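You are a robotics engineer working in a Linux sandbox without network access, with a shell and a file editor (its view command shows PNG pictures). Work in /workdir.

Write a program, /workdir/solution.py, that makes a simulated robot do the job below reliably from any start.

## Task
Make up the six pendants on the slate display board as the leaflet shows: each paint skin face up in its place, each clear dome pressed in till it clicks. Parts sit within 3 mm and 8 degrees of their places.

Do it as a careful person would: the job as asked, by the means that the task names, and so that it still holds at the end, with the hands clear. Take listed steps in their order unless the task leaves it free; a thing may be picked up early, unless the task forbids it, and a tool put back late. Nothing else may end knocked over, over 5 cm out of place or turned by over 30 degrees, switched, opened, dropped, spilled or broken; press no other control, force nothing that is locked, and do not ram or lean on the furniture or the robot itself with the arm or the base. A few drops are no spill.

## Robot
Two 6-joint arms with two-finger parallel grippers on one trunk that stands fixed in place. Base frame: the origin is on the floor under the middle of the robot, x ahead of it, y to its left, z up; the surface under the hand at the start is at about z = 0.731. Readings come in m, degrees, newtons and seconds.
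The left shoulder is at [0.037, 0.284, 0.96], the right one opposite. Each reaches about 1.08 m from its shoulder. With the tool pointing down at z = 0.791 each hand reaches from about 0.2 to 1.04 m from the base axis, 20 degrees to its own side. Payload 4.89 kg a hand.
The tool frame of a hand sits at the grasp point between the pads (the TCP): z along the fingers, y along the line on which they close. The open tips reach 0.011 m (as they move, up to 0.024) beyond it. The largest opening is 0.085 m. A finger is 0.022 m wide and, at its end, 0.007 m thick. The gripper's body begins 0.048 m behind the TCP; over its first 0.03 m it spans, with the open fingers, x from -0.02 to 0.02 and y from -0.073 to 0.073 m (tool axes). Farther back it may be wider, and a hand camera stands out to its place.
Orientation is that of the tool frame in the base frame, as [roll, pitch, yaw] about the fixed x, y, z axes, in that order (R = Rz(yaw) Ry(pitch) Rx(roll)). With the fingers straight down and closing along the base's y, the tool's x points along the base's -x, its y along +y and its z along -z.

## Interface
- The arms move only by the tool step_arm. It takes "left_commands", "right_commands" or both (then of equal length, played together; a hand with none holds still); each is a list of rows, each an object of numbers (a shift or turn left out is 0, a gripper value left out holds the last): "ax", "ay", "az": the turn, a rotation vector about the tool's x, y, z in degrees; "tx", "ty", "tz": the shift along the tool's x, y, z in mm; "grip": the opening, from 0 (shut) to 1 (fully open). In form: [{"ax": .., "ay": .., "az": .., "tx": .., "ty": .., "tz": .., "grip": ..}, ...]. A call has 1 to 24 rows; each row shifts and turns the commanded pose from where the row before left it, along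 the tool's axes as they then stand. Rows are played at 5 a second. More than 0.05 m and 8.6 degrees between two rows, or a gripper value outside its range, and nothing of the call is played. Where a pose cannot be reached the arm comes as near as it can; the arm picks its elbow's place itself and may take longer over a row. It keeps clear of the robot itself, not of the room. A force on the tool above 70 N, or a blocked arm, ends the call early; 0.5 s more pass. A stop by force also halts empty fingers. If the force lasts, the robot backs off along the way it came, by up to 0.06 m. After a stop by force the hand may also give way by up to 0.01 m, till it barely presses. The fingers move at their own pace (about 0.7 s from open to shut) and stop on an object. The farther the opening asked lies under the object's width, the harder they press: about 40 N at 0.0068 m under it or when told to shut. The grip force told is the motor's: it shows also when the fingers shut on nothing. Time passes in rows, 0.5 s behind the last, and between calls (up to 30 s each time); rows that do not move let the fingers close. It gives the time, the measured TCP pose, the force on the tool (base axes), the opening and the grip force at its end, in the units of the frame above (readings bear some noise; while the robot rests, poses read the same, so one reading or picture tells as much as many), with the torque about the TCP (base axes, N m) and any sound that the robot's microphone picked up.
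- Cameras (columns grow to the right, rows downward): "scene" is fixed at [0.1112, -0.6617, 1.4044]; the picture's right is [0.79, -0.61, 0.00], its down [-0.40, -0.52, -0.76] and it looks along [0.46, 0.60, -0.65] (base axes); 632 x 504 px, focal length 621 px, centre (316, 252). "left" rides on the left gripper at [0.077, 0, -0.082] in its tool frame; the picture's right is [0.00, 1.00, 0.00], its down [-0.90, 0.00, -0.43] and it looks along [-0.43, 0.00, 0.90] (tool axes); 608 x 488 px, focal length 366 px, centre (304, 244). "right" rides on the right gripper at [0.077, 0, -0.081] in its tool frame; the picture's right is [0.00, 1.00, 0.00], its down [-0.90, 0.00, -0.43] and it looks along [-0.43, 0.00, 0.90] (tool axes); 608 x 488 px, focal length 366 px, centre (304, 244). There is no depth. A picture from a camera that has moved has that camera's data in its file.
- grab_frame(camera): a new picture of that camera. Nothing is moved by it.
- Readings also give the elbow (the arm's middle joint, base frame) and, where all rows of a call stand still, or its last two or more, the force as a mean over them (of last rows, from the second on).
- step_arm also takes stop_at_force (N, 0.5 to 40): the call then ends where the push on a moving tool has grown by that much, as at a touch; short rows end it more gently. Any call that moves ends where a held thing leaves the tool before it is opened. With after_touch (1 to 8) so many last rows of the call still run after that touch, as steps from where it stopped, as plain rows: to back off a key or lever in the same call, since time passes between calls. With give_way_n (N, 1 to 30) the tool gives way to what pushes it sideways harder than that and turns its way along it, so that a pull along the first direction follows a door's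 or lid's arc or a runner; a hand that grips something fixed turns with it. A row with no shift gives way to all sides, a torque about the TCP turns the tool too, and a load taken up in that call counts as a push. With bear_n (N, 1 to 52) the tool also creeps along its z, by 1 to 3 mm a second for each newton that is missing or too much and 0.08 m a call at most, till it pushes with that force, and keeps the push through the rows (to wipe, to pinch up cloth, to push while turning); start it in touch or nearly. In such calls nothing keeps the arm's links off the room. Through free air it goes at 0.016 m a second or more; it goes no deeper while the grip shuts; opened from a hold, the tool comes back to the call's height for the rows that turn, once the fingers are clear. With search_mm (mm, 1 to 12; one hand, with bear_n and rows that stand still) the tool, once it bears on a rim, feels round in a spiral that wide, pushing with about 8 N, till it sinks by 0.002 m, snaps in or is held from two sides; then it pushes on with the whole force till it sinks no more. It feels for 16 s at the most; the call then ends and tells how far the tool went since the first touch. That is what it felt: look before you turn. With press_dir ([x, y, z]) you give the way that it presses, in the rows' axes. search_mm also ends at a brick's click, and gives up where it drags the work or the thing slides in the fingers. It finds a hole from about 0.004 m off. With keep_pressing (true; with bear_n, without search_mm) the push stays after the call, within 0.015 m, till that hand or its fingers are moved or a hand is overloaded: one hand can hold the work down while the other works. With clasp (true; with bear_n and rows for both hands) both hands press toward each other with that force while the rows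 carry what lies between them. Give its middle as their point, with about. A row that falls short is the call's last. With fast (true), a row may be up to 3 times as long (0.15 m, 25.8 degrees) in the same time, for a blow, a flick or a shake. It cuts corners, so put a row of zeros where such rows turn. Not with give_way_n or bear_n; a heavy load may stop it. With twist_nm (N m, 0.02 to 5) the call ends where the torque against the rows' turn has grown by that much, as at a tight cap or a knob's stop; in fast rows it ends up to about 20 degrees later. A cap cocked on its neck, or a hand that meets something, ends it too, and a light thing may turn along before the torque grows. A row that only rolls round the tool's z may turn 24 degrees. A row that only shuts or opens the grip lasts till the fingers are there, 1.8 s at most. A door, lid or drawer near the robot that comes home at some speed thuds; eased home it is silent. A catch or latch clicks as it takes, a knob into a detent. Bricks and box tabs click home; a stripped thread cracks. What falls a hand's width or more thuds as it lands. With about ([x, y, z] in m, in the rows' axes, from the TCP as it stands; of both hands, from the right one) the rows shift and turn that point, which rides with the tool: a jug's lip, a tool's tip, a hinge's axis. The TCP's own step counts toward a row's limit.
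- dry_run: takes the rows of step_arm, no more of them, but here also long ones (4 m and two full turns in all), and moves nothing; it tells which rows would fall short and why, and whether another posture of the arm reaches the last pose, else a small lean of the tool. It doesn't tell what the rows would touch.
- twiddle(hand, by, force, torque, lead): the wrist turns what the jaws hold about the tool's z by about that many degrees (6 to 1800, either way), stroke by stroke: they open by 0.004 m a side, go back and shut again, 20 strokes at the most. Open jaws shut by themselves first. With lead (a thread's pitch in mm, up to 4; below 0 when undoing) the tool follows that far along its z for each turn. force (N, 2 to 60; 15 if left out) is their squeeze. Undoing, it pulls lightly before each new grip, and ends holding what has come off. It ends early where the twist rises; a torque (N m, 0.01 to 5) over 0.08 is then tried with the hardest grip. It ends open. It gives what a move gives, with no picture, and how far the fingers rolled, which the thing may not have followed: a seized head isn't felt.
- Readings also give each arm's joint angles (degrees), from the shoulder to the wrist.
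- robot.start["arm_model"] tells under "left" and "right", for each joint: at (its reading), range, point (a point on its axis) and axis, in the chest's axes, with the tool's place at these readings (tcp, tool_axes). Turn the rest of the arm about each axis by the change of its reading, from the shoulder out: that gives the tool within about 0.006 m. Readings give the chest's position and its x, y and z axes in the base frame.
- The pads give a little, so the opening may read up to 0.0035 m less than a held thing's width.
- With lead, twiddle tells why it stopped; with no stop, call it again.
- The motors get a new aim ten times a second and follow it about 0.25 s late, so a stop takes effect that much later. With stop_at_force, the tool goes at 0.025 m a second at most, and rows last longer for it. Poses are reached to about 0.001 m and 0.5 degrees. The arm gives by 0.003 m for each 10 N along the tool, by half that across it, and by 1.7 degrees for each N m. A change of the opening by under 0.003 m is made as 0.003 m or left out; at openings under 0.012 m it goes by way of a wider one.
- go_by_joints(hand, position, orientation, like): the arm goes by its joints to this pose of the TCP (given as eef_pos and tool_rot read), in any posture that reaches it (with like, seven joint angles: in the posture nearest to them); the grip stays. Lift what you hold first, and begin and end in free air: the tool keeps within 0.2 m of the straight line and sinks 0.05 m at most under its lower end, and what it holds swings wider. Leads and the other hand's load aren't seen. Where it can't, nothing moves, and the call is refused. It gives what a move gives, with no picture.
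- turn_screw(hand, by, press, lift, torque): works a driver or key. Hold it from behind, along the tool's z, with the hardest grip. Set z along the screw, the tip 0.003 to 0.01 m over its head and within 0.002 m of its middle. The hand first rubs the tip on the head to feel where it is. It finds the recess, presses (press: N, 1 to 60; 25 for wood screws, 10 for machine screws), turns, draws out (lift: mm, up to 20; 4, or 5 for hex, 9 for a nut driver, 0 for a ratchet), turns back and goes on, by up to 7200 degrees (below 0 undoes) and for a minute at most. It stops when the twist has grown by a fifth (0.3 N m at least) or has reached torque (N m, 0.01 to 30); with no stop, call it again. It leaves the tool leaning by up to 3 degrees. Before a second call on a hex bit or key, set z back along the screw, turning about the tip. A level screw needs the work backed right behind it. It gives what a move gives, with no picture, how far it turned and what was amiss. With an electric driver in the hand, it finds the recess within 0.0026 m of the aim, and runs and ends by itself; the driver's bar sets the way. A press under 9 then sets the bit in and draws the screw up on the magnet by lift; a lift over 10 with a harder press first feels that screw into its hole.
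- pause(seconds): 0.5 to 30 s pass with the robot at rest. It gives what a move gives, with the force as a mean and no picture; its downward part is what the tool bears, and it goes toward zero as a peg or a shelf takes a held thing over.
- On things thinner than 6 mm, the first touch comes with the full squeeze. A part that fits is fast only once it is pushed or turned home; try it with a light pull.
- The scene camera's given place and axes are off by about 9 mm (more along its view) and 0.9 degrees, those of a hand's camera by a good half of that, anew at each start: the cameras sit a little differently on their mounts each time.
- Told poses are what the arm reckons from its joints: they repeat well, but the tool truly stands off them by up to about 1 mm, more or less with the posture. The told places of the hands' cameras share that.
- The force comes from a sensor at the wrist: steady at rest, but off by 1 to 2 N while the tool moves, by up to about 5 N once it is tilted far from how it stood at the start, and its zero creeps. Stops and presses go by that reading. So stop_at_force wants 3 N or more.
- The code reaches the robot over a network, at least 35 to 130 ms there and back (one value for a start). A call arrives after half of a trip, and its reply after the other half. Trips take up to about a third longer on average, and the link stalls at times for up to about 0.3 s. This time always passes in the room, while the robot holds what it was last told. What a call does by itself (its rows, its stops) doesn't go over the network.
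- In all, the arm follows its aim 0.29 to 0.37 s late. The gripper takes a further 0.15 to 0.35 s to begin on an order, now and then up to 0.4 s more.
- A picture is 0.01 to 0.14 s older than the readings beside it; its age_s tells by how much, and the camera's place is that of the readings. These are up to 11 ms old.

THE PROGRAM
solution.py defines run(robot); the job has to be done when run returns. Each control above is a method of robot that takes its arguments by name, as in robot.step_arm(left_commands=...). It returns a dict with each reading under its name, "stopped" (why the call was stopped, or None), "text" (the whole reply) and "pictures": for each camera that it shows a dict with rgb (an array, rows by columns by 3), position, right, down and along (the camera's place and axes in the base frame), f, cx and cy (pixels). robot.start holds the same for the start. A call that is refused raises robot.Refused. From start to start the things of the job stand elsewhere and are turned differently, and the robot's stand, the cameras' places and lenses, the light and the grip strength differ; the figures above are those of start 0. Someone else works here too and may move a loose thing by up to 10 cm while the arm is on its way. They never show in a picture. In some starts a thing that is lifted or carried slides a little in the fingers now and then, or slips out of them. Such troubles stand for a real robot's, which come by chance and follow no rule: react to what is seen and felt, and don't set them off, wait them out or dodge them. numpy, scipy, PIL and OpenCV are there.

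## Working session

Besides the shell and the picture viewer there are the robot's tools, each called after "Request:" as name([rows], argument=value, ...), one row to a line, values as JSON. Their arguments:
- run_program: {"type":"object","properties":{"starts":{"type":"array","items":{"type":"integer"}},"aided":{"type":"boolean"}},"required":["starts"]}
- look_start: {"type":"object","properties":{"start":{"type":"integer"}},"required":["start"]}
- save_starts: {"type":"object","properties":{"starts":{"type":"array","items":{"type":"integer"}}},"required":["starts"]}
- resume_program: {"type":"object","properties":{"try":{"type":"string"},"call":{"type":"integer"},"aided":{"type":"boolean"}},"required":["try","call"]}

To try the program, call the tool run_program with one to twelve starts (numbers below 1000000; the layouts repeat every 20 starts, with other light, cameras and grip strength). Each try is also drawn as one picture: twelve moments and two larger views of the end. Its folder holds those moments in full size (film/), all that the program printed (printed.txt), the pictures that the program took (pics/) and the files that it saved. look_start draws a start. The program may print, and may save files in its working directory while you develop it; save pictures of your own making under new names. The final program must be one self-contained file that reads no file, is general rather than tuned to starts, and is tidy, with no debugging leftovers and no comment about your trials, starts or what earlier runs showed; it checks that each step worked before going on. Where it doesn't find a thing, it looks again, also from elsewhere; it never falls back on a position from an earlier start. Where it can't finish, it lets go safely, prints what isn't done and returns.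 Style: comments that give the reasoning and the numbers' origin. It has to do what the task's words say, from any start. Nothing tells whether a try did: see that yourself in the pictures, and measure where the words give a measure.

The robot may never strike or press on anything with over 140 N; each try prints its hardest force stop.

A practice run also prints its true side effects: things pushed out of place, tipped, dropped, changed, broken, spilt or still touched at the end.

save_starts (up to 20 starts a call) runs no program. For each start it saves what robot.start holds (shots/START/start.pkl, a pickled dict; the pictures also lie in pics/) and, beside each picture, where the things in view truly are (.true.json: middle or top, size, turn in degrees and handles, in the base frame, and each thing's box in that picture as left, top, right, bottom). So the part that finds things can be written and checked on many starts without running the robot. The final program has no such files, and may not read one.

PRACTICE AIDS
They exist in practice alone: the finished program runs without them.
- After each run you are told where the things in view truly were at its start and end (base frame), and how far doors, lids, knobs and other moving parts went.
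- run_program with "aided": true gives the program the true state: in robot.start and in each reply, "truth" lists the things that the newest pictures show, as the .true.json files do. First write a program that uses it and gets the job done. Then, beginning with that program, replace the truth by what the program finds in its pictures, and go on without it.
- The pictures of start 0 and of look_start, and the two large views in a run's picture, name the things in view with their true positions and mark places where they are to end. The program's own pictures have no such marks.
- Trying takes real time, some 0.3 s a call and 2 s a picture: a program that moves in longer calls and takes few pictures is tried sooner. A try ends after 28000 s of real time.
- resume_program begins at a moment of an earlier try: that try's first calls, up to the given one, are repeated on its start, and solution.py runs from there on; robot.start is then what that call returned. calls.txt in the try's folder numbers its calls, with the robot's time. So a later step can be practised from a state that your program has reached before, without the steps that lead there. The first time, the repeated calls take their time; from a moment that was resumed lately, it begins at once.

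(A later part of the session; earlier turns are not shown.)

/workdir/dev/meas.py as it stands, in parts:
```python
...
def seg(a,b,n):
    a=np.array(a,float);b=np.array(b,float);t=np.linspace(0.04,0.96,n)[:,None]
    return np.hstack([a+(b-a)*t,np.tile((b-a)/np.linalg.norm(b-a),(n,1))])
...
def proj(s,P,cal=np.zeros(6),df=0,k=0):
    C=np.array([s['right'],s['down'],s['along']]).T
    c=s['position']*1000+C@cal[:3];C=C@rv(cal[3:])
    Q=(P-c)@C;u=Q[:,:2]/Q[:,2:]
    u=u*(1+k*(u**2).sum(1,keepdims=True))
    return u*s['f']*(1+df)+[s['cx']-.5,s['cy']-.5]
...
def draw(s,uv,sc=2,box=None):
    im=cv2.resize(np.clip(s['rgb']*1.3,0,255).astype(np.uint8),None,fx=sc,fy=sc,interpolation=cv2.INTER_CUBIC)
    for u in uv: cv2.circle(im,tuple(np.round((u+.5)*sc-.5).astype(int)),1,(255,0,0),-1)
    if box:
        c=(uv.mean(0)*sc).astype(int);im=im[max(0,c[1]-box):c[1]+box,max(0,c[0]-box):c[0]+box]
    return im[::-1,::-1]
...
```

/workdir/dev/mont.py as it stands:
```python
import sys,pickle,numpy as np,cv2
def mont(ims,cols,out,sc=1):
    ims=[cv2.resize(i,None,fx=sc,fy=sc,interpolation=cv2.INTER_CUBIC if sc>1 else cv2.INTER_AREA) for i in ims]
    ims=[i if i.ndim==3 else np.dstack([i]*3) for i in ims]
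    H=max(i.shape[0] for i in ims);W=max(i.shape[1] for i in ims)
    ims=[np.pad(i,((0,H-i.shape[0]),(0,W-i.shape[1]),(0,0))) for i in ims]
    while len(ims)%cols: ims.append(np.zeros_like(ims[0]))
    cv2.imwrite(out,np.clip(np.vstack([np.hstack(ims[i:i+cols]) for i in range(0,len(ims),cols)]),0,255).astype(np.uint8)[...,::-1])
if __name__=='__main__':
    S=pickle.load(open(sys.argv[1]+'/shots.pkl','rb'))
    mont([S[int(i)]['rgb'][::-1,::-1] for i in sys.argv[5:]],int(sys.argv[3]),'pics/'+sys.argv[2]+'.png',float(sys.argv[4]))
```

Request:
run_program(starts=[0,25,38], aided=true)

```text
start 0: the program ran to its end; ended at 345 s after 196 calls; force stops 0; side effects: none; picture: runs/007_start0/film.png
truly, at the start (base frame, m): slate display board middle [0.547, 0.093, 0.74], turned 170.0 degrees; display strip middle [0.352, 0.114, 0.738], turned -104.0 degrees; display strip middle [0.578, 0.477, 0.738], turned -60.0 degrees; pendant bezel middle [0.455, 0.362, 0.737], turned 140.0 degrees; red paint skin disc middle [0.626, -0.104, 0.752], turned -90.0 degrees; pendant bezel middle [0.318, 0.487, 0.737], turned -79.0 degrees; yellow paint skin disc middle [0.627, -0.228, 0.752], turned -90.0 degrees; pendant bezel middle [0.353, 0.299, 0.737], turned -165.0 degrees; green paint skin disc middle [0.564, -0.104, 0.752], turned -90.0 degrees; pendant bezel middle [0.559, 0.329, 0.737], turned -169.0 degrees; blue paint skin disc middle [0.565, -0.228, 0.752], turned -90.0 degrees; pendant bezel middle [0.761, 0.391, 0.737], turned -27.0 degrees; purple paint skin disc middle [0.564, -0.166, 0.752], turned -90.0 degrees; pendant bezel middle [0.455, 0.446, 0.737], turned -44.0 degrees; pink paint skin disc middle [0.626, -0.166, 0.752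], turned -90.0 degrees; clear dome middle [0.335, -0.175, 0.739], turned 94.0 degrees
truly, at the end (base frame, m): slate display board middle [0.547, 0.093, 0.74], turned 170.0 degrees; display strip middle [0.352, 0.114, 0.738], turned -104.0 degrees; display strip middle [0.578, 0.477, 0.738], turned -60.0 degrees; pendant bezel middle [0.455, 0.362, 0.737], turned 140.0 degrees; red paint skin disc middle [0.626, -0.104, 0.752], turned -90.0 degrees; pendant bezel middle [0.318, 0.487, 0.737], turned -79.0 degrees; yellow paint skin disc middle [0.627, -0.228, 0.752], turned -90.0 degrees; pendant bezel middle [0.353, 0.299, 0.737], turned -165.0 degrees; green paint skin disc middle [0.564, -0.104, 0.752], turned -90.0 degrees; pendant bezel middle [0.559, 0.329, 0.737], turned -169.0 degrees; blue paint skin disc middle [0.565, -0.228, 0.752], turned -90.0 degrees; pendant bezel middle [0.761, 0.391, 0.737], turned -27.0 degrees; purple paint skin disc middle [0.564, -0.166, 0.752], turned -90.0 degrees; pendant bezel middle [0.455, 0.446, 0.737], turned -44.0 degrees; pink paint skin disc middle [0.626, -0.166, 0.752], turned -90.0 degrees; clear dome middle [0.335, -0.175, 0.739], turned 94.0 degrees
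right err [-0.4  0.   0.5] [-0.2  0.1 -0.2] 33.3 [] 0.58 [-27.9, -8.6, 0.0, 104.1, 95.4, 89.8, -28.1] [0.1, -0.8, 0.7]
left err [-0.3  0.   0.5] [-0.1 -0.1 -0.1] 35.6 [] 1.02 [6.7, 6.0, 0.0, 131.8, 137.9, 90.1, 6.8] [0.2, -0.6, 0.6]
left err [-0.2  1.   0.7] [-0.1  0.  -0.1] 139.0 [] 1.0 [18.3, 28.5, 0.0, 99.4, 127.9, 90.1, 18.4] [0.4, -0.5, 0.2]
left err [-0.2  0.9  0.7] [0.3 0.  0.3] 243.3 [] 1.14 [34.7, 54.7, 0.0, 52.2, 107.0, 89.8, 34.4] [-0.1, -0.2, 0.4]

start 25: the program ran to its end; ended at 30 s after 24 calls; force stops 0; side effects: none; picture: runs/007_start25/film.png
truly, at the start (base frame, m): slate display board middle [0.567, -0.031, 0.753], turned -123.0 degrees; display strip middle [0.394, 0.009, 0.751], turned -99.0 degrees; display strip middle [0.679, 0.208, 0.751], turned 92.0 degrees; pendant bezel middle [0.634, 0.359, 0.75], turned 1.0 degrees; red paint skin disc middle [0.591, -0.223, 0.765], turned -99.0 degrees; pendant bezel middle [0.368, 0.153, 0.75], turned 137.0 degrees; yellow paint skin disc middle [0.571, -0.345, 0.765], turned -99.0 degrees; pendant bezel middle [0.308, -0.061, 0.75], turned -7.0 degrees; green paint skin disc middle [0.529, -0.213, 0.765], turned -99.0 degrees; pendant bezel middle [0.517, 0.399, 0.75], turned -143.0 degrees; blue paint skin disc middle [0.51, -0.335, 0.765], turned -99.0 degrees; pendant bezel middle [0.427, 0.313, 0.75], turned -126.0 degrees; purple paint skin disc middle [0.52, -0.274, 0.765], turned -99.0 degrees; pendant bezel middle [0.508, 0.306, 0.75], turned 82.0 degrees; pink paint skin disc middle [0.581, -0.284, 0.765], turned -99.0 degrees; clear dome middle [0.359, -0.246, 0.757], turned 83.0 degrees
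truly, at the end (base frame, m): slate display board middle [0.567, -0.031, 0.753], turned -123.0 degrees; display strip middle [0.394, 0.009, 0.751], turned -99.0 degrees; display strip middle [0.679, 0.208, 0.751], turned 92.0 degrees; pendant bezel middle [0.634, 0.359, 0.75], turned 1.0 degrees; red paint skin disc middle [0.591, -0.223, 0.765], turned -99.0 degrees; pendant bezel middle [0.368, 0.153, 0.75], turned 137.0 degrees; yellow paint skin disc middle [0.571, -0.345, 0.765], turned -99.0 degrees; pendant bezel middle [0.308, -0.061, 0.75], turned -7.0 degrees; green paint skin disc middle [0.529, -0.213, 0.765], turned -99.0 degrees; pendant bezel middle [0.517, 0.399, 0.75], turned -143.0 degrees; blue paint skin disc middle [0.51, -0.335, 0.765], turned -99.0 degrees; pendant bezel middle [0.427, 0.313, 0.75], turned -126.0 degrees; purple paint skin disc middle [0.52, -0.274, 0.765], turned -99.0 degrees; pendant bezel middle [0.508, 0.306, 0.75], turned 82.0 degrees; pink paint skin disc middle [0.581, -0.284, 0.765], turned -99.0 degrees; clear dome middle [0.359, -0.246, 0.757], turned 83.0 degrees

start 38: the program ran to its end; ended at 33 s after 24 calls; force stops 0; side effects: none; picture: runs/007_start38/film.png
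truly, at the start (base frame, m): slate display board middle [0.73, 0.24, 0.749], turned 134.0 degrees; display strip middle [0.556, 0.194, 0.747], turned -60.0 degrees; display strip middle [0.6, 0.644, 0.747], turned 42.0 degrees; pendant bezel middle [0.501, 0.472, 0.746], turned 130.0 degrees; red paint skin disc middle [0.864, 0.116, 0.761], turned -49.0 degrees; pendant bezel middle [0.448, 0.32, 0.746], turned 16.0 degrees; yellow paint skin disc middle [0.946, 0.022, 0.761], turned -49.0 degrees; pendant bezel middle [0.678, 0.426, 0.746], turned 72.0 degrees; green paint skin disc middle [0.817, 0.075, 0.761], turned -49.0 degrees; pendant bezel middle [0.402, 0.465, 0.746], turned -77.0 degrees; blue paint skin disc middle [0.899, -0.018, 0.761], turned -49.0 degrees; pendant bezel middle [0.538, 0.391, 0.746], turned 133.0 degrees; purple paint skin disc middle [0.858, 0.028, 0.761], turned -49.0 degrees; pendant bezel middle [0.319, 0.491, 0.746], turned -57.0 degrees; pink paint skin disc middle [0.905, 0.069, 0.761], turned -49.0 degrees; clear dome middle [0.685, -0.158, 0.748], turned 66.0 degrees
truly, at the end (base frame, m): slate display board middle [0.73, 0.24, 0.749], turned 134.0 degrees; display strip middle [0.556, 0.194, 0.747], turned -60.0 degrees; display strip middle [0.6, 0.644, 0.747], turned 42.0 degrees; pendant bezel middle [0.501, 0.472, 0.746], turned 130.0 degrees; red paint skin disc middle [0.864, 0.116, 0.761], turned -49.0 degrees; pendant bezel middle [0.448, 0.32, 0.746], turned 16.0 degrees; yellow paint skin disc middle [0.946, 0.022, 0.761], turned -49.0 degrees; pendant bezel middle [0.678, 0.426, 0.746], turned 72.0 degrees; green paint skin disc middle [0.817, 0.075, 0.761], turned -49.0 degrees; pendant bezel middle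 [0.402, 0.465, 0.746], turned -77.0 degrees; blue paint skin disc middle [0.899, -0.018, 0.761], turned -49.0 degrees; pendant bezel middle [0.538, 0.391, 0.746], turned 133.0 degrees; purple paint skin disc middle [0.858, 0.028, 0.761], turned -49.0 degrees; pendant bezel middle [0.319, 0.491, 0.746], turned -57.0 degrees; pink paint skin disc middle [0.905, 0.069, 0.761], turned -49.0 degrees; clear dome middle [0.685, -0.158, 0.748], turned 66.0 degrees
```

```bash
cd /workdir; cat runs/007_start0/log.txt; cat > dev/q.py <<'E'
from mont import *
import glob
ims=[]
for d in sorted(glob.glob('runs/007_*')):
    S=pickle.load(open(d+'/shots.pkl','rb')); ims+=[S[i]['rgb'][::-1,::-1] for i in (0,1,3,5,6)]
mont(ims,5,'pics/z3.png',0.6)
E
python3 dev/q.py
```

```text
(0.45, 0.24) diag (0.3 -0.2 -0.1) (-0.6 -0.3 -0.2) (0.5 -0.4 -0.1) (0.4 0.4 0.9) P(0.3 0.5 0.9) D(0.4 0.5 -1.5) D(0.4 0.5 -3.5)
(0.45, 0.24) diag (0.1 -0.6 -0.4) (-0.2 0.5 -0.3) (-0.4 -0.4 0.7) (0.6 0.3 -0.4) P(0.6 0.3 -0.3) D(0.5 0.2 -2.3) D(0.9 0.3 -4.1)
(0.45, 0.24) diagdown (-0.2 -0.2 0.1) (-0.4 -0.1 0.1) (0.1 -0.4 0.3) (0.2 0.6 -0.1) P(0.2 0.6 -0.1) D(0.2 0.7 -2.9) D(0.1 0.7 -4.8)
(0.45, 0.24) diagdown (-0.0 -0.8 0.5) (-0.3 0.0 -0.1) (-0.3 0.1 -0.1) (0.5 0.4 -0.2) P(0.5 0.4 -0.2) D(0.6 0.2 -2.4) D(0.5 0.0 -4.4)
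(0.45, 0.24) down (-0.6 0.6 0.0) (0.2 -0.4 0.1) (0.4 0.3 0.2) (0.2 0.2 0.0) P(0.2 0.2 0.0) D(-0.1 0.1 -1.8) D(0.2 0.1 -4.3)
(0.45, 0.24) down (-0.3 -0.3 0.0) (0.0 0.2 0.7) (-0.0 0.1 -0.4) (-0.4 -0.1 0.5) P(-0.4 -0.1 0.5) D(-0.3 0.0 -1.8) D(-0.1 -0.1 -3.8)
(0.45, 0.24) dither (0.3 -0.3 -0.3) (0.0 -0.4 0.5) (0.1 -0.1 -0.7) (0.1 0.1 0.0) P(0.1 0.1 0.0) D(0.1 0.2 -2.2) D(0.0 0.1 -4.0)
(0.45, 0.24) dither (0.4 0.1 0.8) (0.1 -0.2 -0.8) (-0.2 0.2 0.6) (-0.1 0.0 0.1) P(-0.1 0.0 0.1) D(0.1 -0.1 -2.0) D(-0.0 -0.1 -4.2)
(0.6, 0.1) diag (0.2 -0.6 -0.7) (0.1 -0.1 -0.1) (-0.0 -0.1 -0.1) (0.0 -0.2 0.1) P(0.0 -0.2 0.1) D(0.2 -0.3 -1.7) D(0.5 -0.2 -3.9)
(0.6, 0.1) diag (-0.4 0.2 0.2) (-0.5 -0.6 -0.7) (0.3 0.3 0.5) (0.2 -0.6 0.3) P(0.2 -0.6 0.3) D(0.2 -0.6 -2.0) D(0.2 -0.6 -3.9)
(0.6, 0.1) diagdown (-0.5 0.8 -0.2) (0.6 -0.4 -0.1) (-0.3 -0.1 0.6) (-0.2 -0.3 -0.4) P(-0.2 -0.3 -0.4) D(0.1 -0.1 -2.6) D(0.2 -0.1 -4.4)
(0.6, 0.1) diagdown (-0.0 0.2 0.2) (-0.1 0.4 -0.3) (-0.2 -0.5 0.2) (0.3 0.4 -0.7) P(0.3 0.4 -0.6) D(0.4 0.6 -2.4) D(0.6 0.6 -4.5)
(0.6, 0.1) down (-0.3 -0.4 1.0) (0.6 -0.4 0.0) (-0.2 0.7 -0.7) (-0.5 -0.2 0.4) P(-0.5 -0.2 0.5) D(-0.3 -0.3 -1.5) D(-0.2 -0.5 -3.6)
(0.6, 0.1) down (0.1 0.5 -0.5) (-0.0 -0.3 0.5) (0.2 0.6 -0.5) (-0.2 -0.8 0.1) P(-0.2 -0.8 0.2) D(0.2 -0.7 -1.9) D(0.3 -0.7 -3.8)
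(0.6, 0.1) dither (-0.5 -0.2 0.0) (-0.2 0.6 0.3) (0.1 -0.3 -0.6) (-0.5 -0.1 0.3) P(-0.5 -0.2 0.3) D(-0.4 -0.4 -1.9) D(-0.2 -0.2 -3.9)
(0.6, 0.1) dither (-0.5 -0.1 0.3) (0.6 0.1 -0.5) (-0.6 -0.0 0.4) (0.5 -0.5 0.0) P(0.5 -0.5 0.0) D(0.4 0.4 -1.9) D(0.4 0.1 -3.8)
(0.66, -0.16) diag (0.9 -1.0 0.0) (-0.4 -0.3 -0.3) (0.5 0.3 -0.2) (-0.6 0.1 0.1) P(-0.6 0.1 0.1) D(-0.6 0.1 -1.8) D(-0.6 0.2 -3.9)
(0.66, -0.16) diag (0.8 -0.2 0.1) (-0.7 0.4 0.2) (0.4 -0.2 0.0) (0.3 -0.2 0.3) P(0.4 -0.2 0.3) D(0.4 -0.4 -1.5) D(0.4 -0.4 -3.7)
(0.66, -0.16) diagdown (-0.2 0.2 -0.5) (-0.3 -0.1 0.8) (0.6 0.1 -0.5) (-0.4 0.1 -0.4) P(-0.4 0.1 -0.4) D(-0.5 -0.1 -2.5) D(-0.6 -0.2 -4.2)
(0.66, -0.16) diagdown (0.7 -0.3 0.1) (-0.3 0.5 0.2) (-0.1 -0.5 -0.4) (-0.2 0.0 0.1) P(-0.1 0.1 0.4) D(-0.1 0.1 -1.8) D(-0.1 0.2 -3.7)
(0.66, -0.16) down (0.3 -0.3 0.5) (0.4 0.4 -0.6) (-0.5 -0.7 0.5) (0.3 0.5 -0.5) P(0.3 0.5 -0.5) D(0.4 0.4 -2.5) D(0.2 0.3 -4.7)
(0.66, -0.16) down (-0.0 0.1 0.5) (-0.1 0.0 -0.5) (-0.1 -0.1 -0.1) (-0.2 -0.4 0.6) P(-0.2 -0.4 0.6) D(-0.0 -0.2 -1.6) D(-0.2 -0.3 -3.6)
(0.66, -0.16) dither (0.6 -0.0 -0.4) (-0.4 0.4 -0.1) (0.4 -0.5 0.0) (0.2 0.0 -0.2) P(0.2 0.0 -0.2) D(0.6 -0.0 -1.6) D(0.4 0.1 -3.8)
(0.66, -0.16) dither (-0.1 0.6 0.5) (-0.0 -0.2 -0.8) (-0.4 -0.4 0.6) (0.7 -0.1 -0.5) P(0.7 -0.2 -0.5) D(0.7 -0.2 -2.2) D(0.4 1.0 -4.4)
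```

View /workdir/pics/z.png

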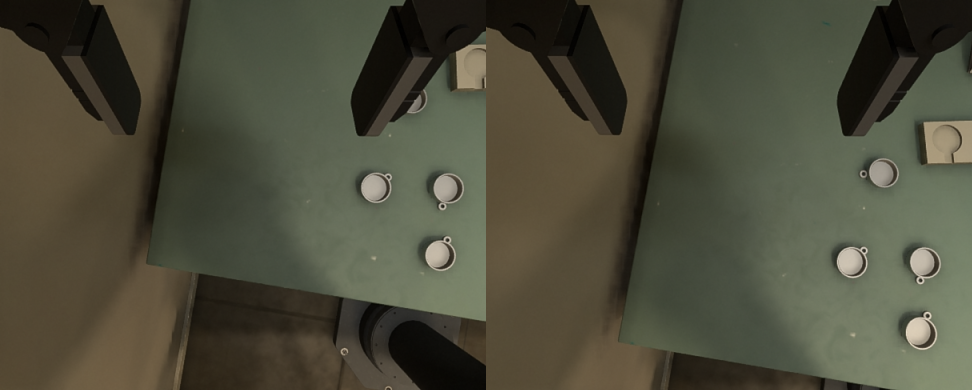

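View /workdir/pics/z3.png

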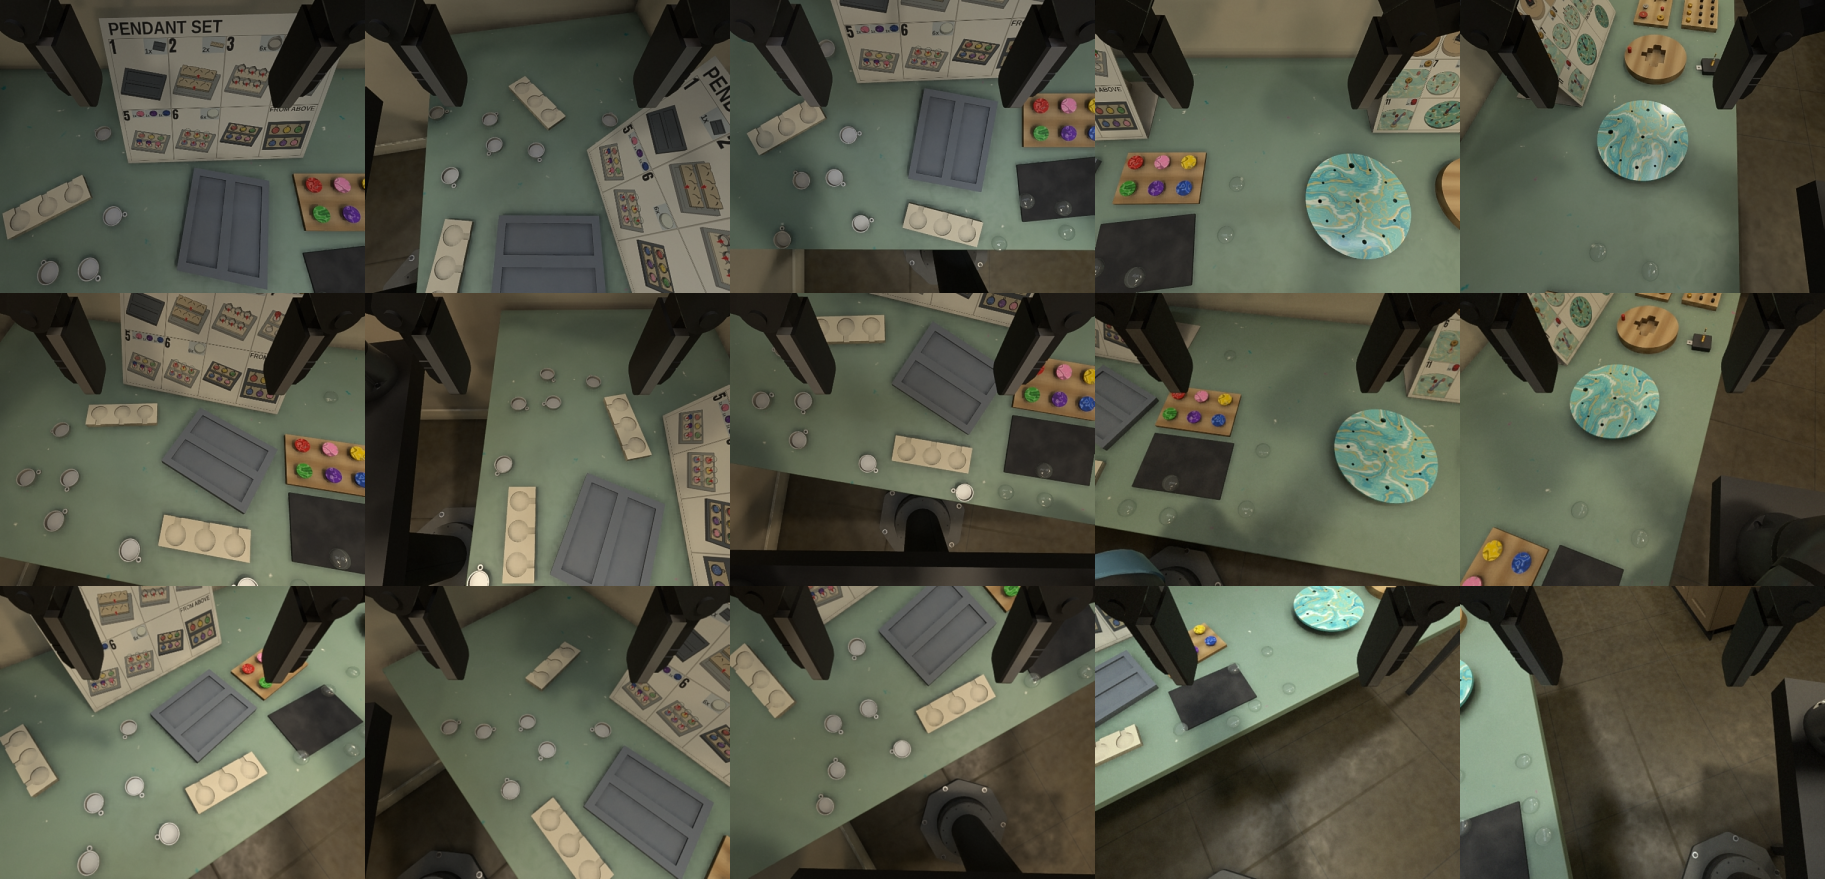

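```bash
cd /workdir; cat > dev/m4.py <<'E'
from meas import *
S=pickle.load(open('runs/003_start0/shots.pkl','rb'))
cals={'left':np.array([2.8,3.7,7.6,0.24,0.49,-0.29]),'right':np.array([-1.6,.2,-2.6,-.25,-.35,-.05])}
ims=[]
for i in (12,15):
    s=S[i];p,R=s['tcp']
    M=[]
    for sg in(1,-1):
        for x in(11,-11):
            for y in (42.65,49.65): M.append(seg([x,sg*y,-26.5],[x,sg*y,11],12))
            for z in(-26.5,11): M.append(seg([x,sg*42.65,z],[x,sg*49.65,z],5))
    P=np.vstack(M)[:,:3]@R.T+p*1000
    t=dict(s);t['rgb']=(s['rgb']/255.)**.5*255
    im=draw(t,proj(s,P,cals[s['hand']]),4)
    ims+=[im[:800,200:800],im[:800,-800:-200]]
mont(ims[:3],3,'pics/z.png')
E
python3 dev/m4.py
```

```text
(no output)
```

View /workdir/pics/z.png

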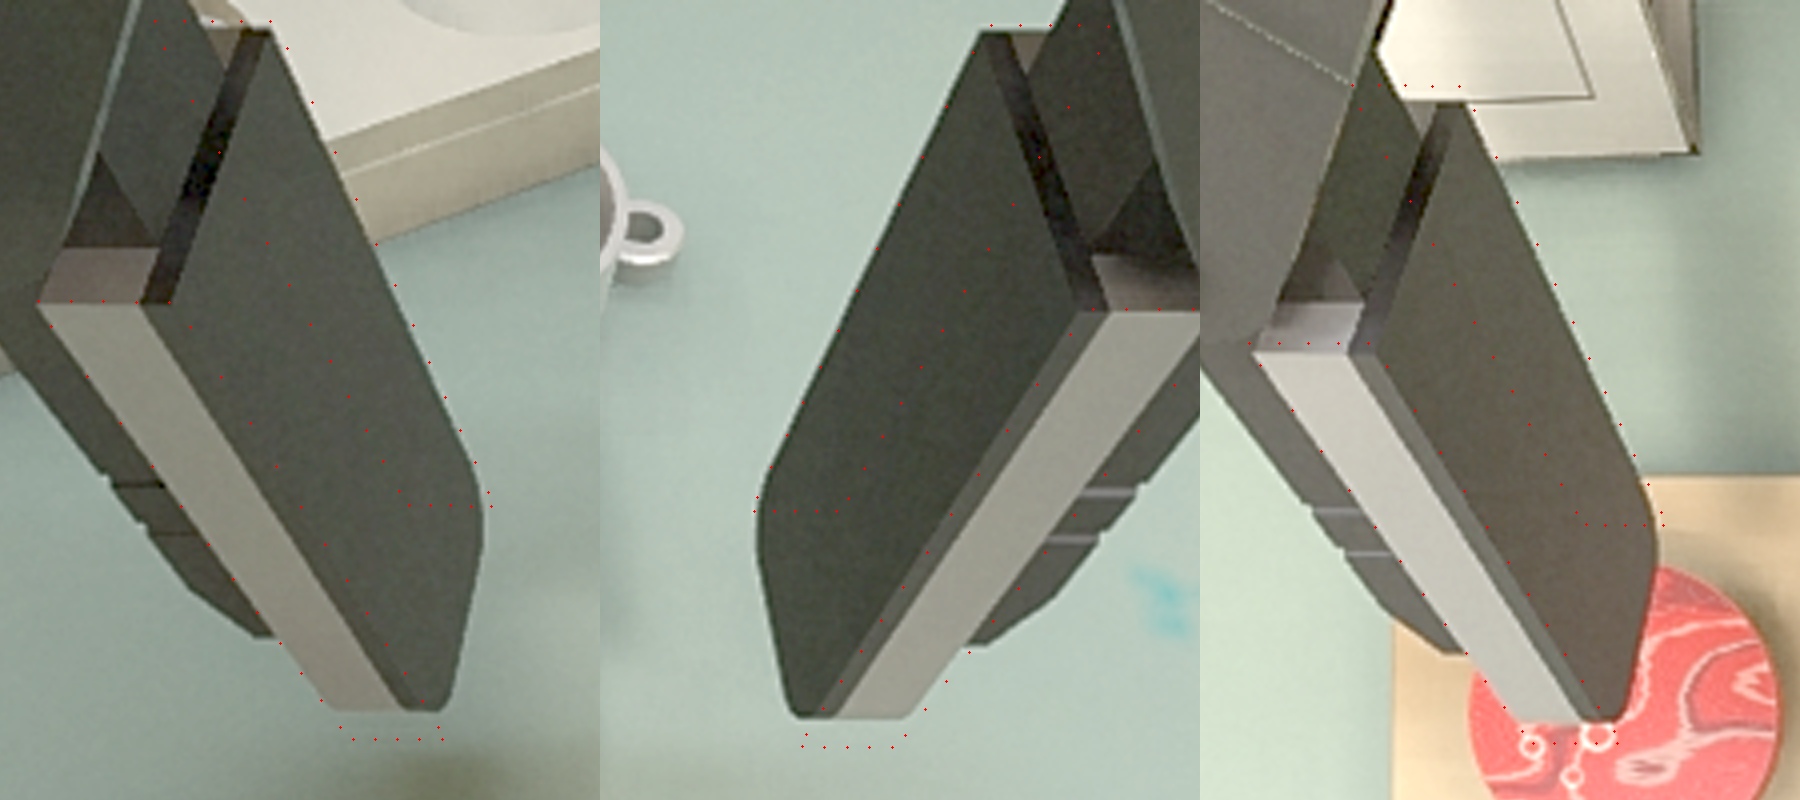

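```bash
cd /workdir && ls && ls dev runs && cat dev/base0.py && cat dev/meas.py && cat dev/mont.py
```

```text
dev
pics
runs
shots
solution.py
start0
dev:
base0.py
c1.py
m1.py
m2.py
m3.py
m4.py
meas.py
mont.py
q.py
sheet.py

runs:
002_start1
003_start0
004_start0
005_start20
005_start21
005_start22
005_start23
005_start24
005_start25
005_start26
005_start27
005_start28
005_start29
006_start30
006_start31
006_start32
006_start33
006_start34
006_start35
006_start36
006_start37
006_start38
006_start39
007_start0
007_start25
007_start38
import numpy as np, pickle, time
from scipy.spatial.transform import Rotation as Rot
def rz(a): return Rot.from_euler('z',a,degrees=True).as_matrix()
def ry(a): return Rot.from_euler('y',a,degrees=True).as_matrix()
DOWN=np.diag([-1.,1,-1])
CAMP=np.array([0.077,0,-0.082]); 
class B:
    def __init__(s,robot):
        s.r=robot; s.st=dict(robot.start); s.shots=[]
    def up(s,rep):
        s.st.update({k:v for k,v in rep.items()}); return rep
    def pose(s,h):
        return np.array(s.st[h+'_eef_pos']),Rot.from_euler('xyz',s.st[h+'_tool_rot'],degrees=True).as_matrix()
    def rows(s,h,p,R,grip=None,step=0.045):
        p0,R0=s.pose(h)
        rv=Rot.from_matrix(R0.T@R).as_rotvec(degrees=True)
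        n=int(max(1,np.ceil(np.linalg.norm(p-p0)/step),np.ceil(np.linalg.norm(rv)/8)))
        out=[];Rc=R0
        for i in range(n):
            t=Rc.T@(p-p0)/n*1000
            row=dict(ax=rv[0]/n,ay=rv[1]/n,az=rv[2]/n,tx=t[0],ty=t[1],tz=t[2])
            if grip is not None: row['grip']=grip
            out.append({k:float(v) for k,v in row.items()})
            Rc=Rc@Rot.from_rotvec(rv/n,degrees=True).as_matrix()
        return out
    def step(s,h,rows,**kw):
        return s.up(s.r.step_arm(**{h+'_commands':rows},**kw))
    def move(s,h,p,R,grip=None,step=0.045,**kw):
        p=np.array(p,float)
        rows=s.rows(h,p,R,grip,step)
        for i in range(0,len(rows),24):
            t=time.time()
            rep=s.step(h,rows[i:i+24],**kw)
            if rep['stopped']: print('STOP',rep['stopped']); break
        p1,R1=s.pose(h)
        print(h,'err',np.round((p1-p)*1000,1),np.round(Rot.from_matrix(R.T@R1).as_rotvec(degrees=True),2),s.st['time'],list(rep['pictures']),round(time.time()-t,2),s.st[h+'_joint angles'],s.st[h+'_ft_force'])
        return rep
    def shot(s,h,name=''):
        t=time.time()
        rep=s.r.grab_frame(camera=h)
        d=dict(rep['pictures'][h]); d['name']=name; d['hand']=h
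        if h!='scene': d['tcp']=s.pose(h); d['width']=s.st[h+'_width']; d['q']=s.st[h+'_joint angles']
        d['truth']=rep.get('truth')
        s.shots.append(d); print('shot',len(s.shots)-1,name,round(time.time()-t,2))
        return rep
    def look(s,h,pt,dist,yaw=0,tilt=25.5,name=''):
        R=rz(yaw)@DOWN@ry(tilt)
        along=R@np.array([-0.431,0,0.902])
        s.move(h,np.array(pt)-along*dist-R@CAMP,R)
        return s.shot(h,name)
    def save(s): pickle.dump(s.shots,open('shots.pkl','wb'))
import pickle,numpy as np,cv2,sys
sys.path.insert(0,'dev')
from mont import mont
from scipy.spatial.transform import Rotation as Rot
from scipy.ndimage import map_coordinates
from scipy.optimize import least_squares
np.set_printoptions(precision=3,suppress=True,linewidth=160)
def rz(a): return Rot.from_euler('z',a,degrees=True).as_matrix()
def rv(v): return Rot.from_rotvec(v,degrees=True).as_matrix()
def seg(a,b,n):
    a=np.array(a,float);b=np.array(b,float);t=np.linspace(0.04,0.96,n)[:,None]
    return np.hstack([a+(b-a)*t,np.tile((b-a)/np.linalg.norm(b-a),(n,1))])
def rect(x0,x1,y0,y1,z,n=40,m=20):
    return np.vstack([seg([x0,y0,z],[x1,y0,z],n),seg([x1,y0,z],[x1,y1,z],m),seg([x1,y1,z],[x0,y1,z],n),seg([x0,y1,z],[x0,y0,z],m)])
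def circ(x,y,z,r,n=60,a0=0,a1=360):
    a=np.radians(np.linspace(a0,a1,n,endpoint=False))
    return np.c_[x+r*np.cos(a),y+r*np.sin(a),z+0*a,-np.sin(a),np.cos(a),0*a]
def proj(s,P,cal=np.zeros(6),df=0,k=0):
    C=np.array([s['right'],s['down'],s['along']]).T
    c=s['position']*1000+C@cal[:3];C=C@rv(cal[3:])
    Q=(P-c)@C;u=Q[:,:2]/Q[:,2:]
    u=u*(1+k*(u**2).sum(1,keepdims=True))
    return u*s['f']*(1+df)+[s['cx']-.5,s['cy']-.5]
def edges(s,uv,n,r):
    if 'im' not in s: s['im']=cv2.GaussianBlur(s['rgb'].astype(np.float32),(0,0),0.7)
    t=np.arange(-r-.5,r+.51,.25)
    X=(uv[:,None]+t[None,:,None]*n[:,None]).astype(np.float32)
    pr=cv2.remap(s['im'],X[...,0],X[...,1],cv2.INTER_CUBIC)
    g=np.linalg.norm(pr[:,4:]-pr[:,:-4],axis=2);tt=t[2:-2]
    i=np.argmax(g,1);ok=(i>0)&(i<len(tt)-1);i=np.clip(i,1,len(tt)-2);j=np.arange(len(i))
    d=tt[i]+.25*.5*(g[j,i-1]-g[j,i+1])/(g[j,i-1]-2*g[j,i]+g[j,i+1]-1e-9)
    ok&=(g[j,i]>5)&(uv[:,0]>5)&(uv[:,0]<602)&(uv[:,1]>5)&(uv[:,1]<482)
    if s['width']>.08: ok&=~((uv[:,1]>300)&(abs(uv[:,0]-304)>115))
    return uv+d[:,None]*n,ok
def fit(views,fun,x,rs=(8,4,2,1.5,1.2),prior=None):
    x=np.array(x,float)
    for r in rs:
        obs=[]
        for i,s in enumerate(views):
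            a,b=fun(x,i);t=b-a;t/=np.linalg.norm(t,axis=1,keepdims=True);n=np.c_[t[:,1],-t[:,0]]
            obs.append((*edges(s,a,n,r),n))
        def res(x): return np.concatenate([((fun(x,i)[0]-e)*n).sum(1)[ok] for i,(e,ok,n) in enumerate(obs)]+([prior(x)] if prior else []))
        o=least_squares(res,x,loss='cauchy',f_scale=max(.25,r/5));x=o.x
    print('n',len(o.fun),'mad',np.median(abs(o.fun)))
    return x
def draw(s,uv,sc=2,box=None):
    im=cv2.resize(np.clip(s['rgb']*1.3,0,255).astype(np.uint8),None,fx=sc,fy=sc,interpolation=cv2.INTER_CUBIC)
    for u in uv: cv2.circle(im,tuple(np.round((u+.5)*sc-.5).astype(int)),1,(255,0,0),-1)
    if box:
        c=(uv.mean(0)*sc).astype(int);im=im[max(0,c[1]-box):c[1]+box,max(0,c[0]-box):c[0]+box]
    return im[::-1,::-1]
def place(M,t,R): return M[:,:3]@R.T+t,(M[:,:3]+.1*M[:,3:])@R.T+t
import sys,pickle,numpy as np,cv2
def mont(ims,cols,out,sc=1):
    ims=[cv2.resize(i,None,fx=sc,fy=sc,interpolation=cv2.INTER_CUBIC if sc>1 else cv2.INTER_AREA) for i in ims]
    ims=[i if i.ndim==3 else np.dstack([i]*3) for i in ims]
    H=max(i.shape[0] for i in ims);W=max(i.shape[1] for i in ims)
    ims=[np.pad(i,((0,H-i.shape[0]),(0,W-i.shape[1]),(0,0))) for i in ims]
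    while len(ims)%cols: ims.append(np.zeros_like(ims[0]))
    cv2.imwrite(out,np.clip(np.vstack([np.hstack(ims[i:i+cols]) for i in range(0,len(ims),cols)]),0,255).astype(np.uint8)[...,::-1])
if __name__=='__main__':
    S=pickle.load(open(sys.argv[1]+'/shots.pkl','rb'))
    mont([S[int(i)]['rgb'][::-1,::-1] for i in sys.argv[5:]],int(sys.argv[3]),'pics/'+sys.argv[2]+'.png',float(sys.argv[4]))
```

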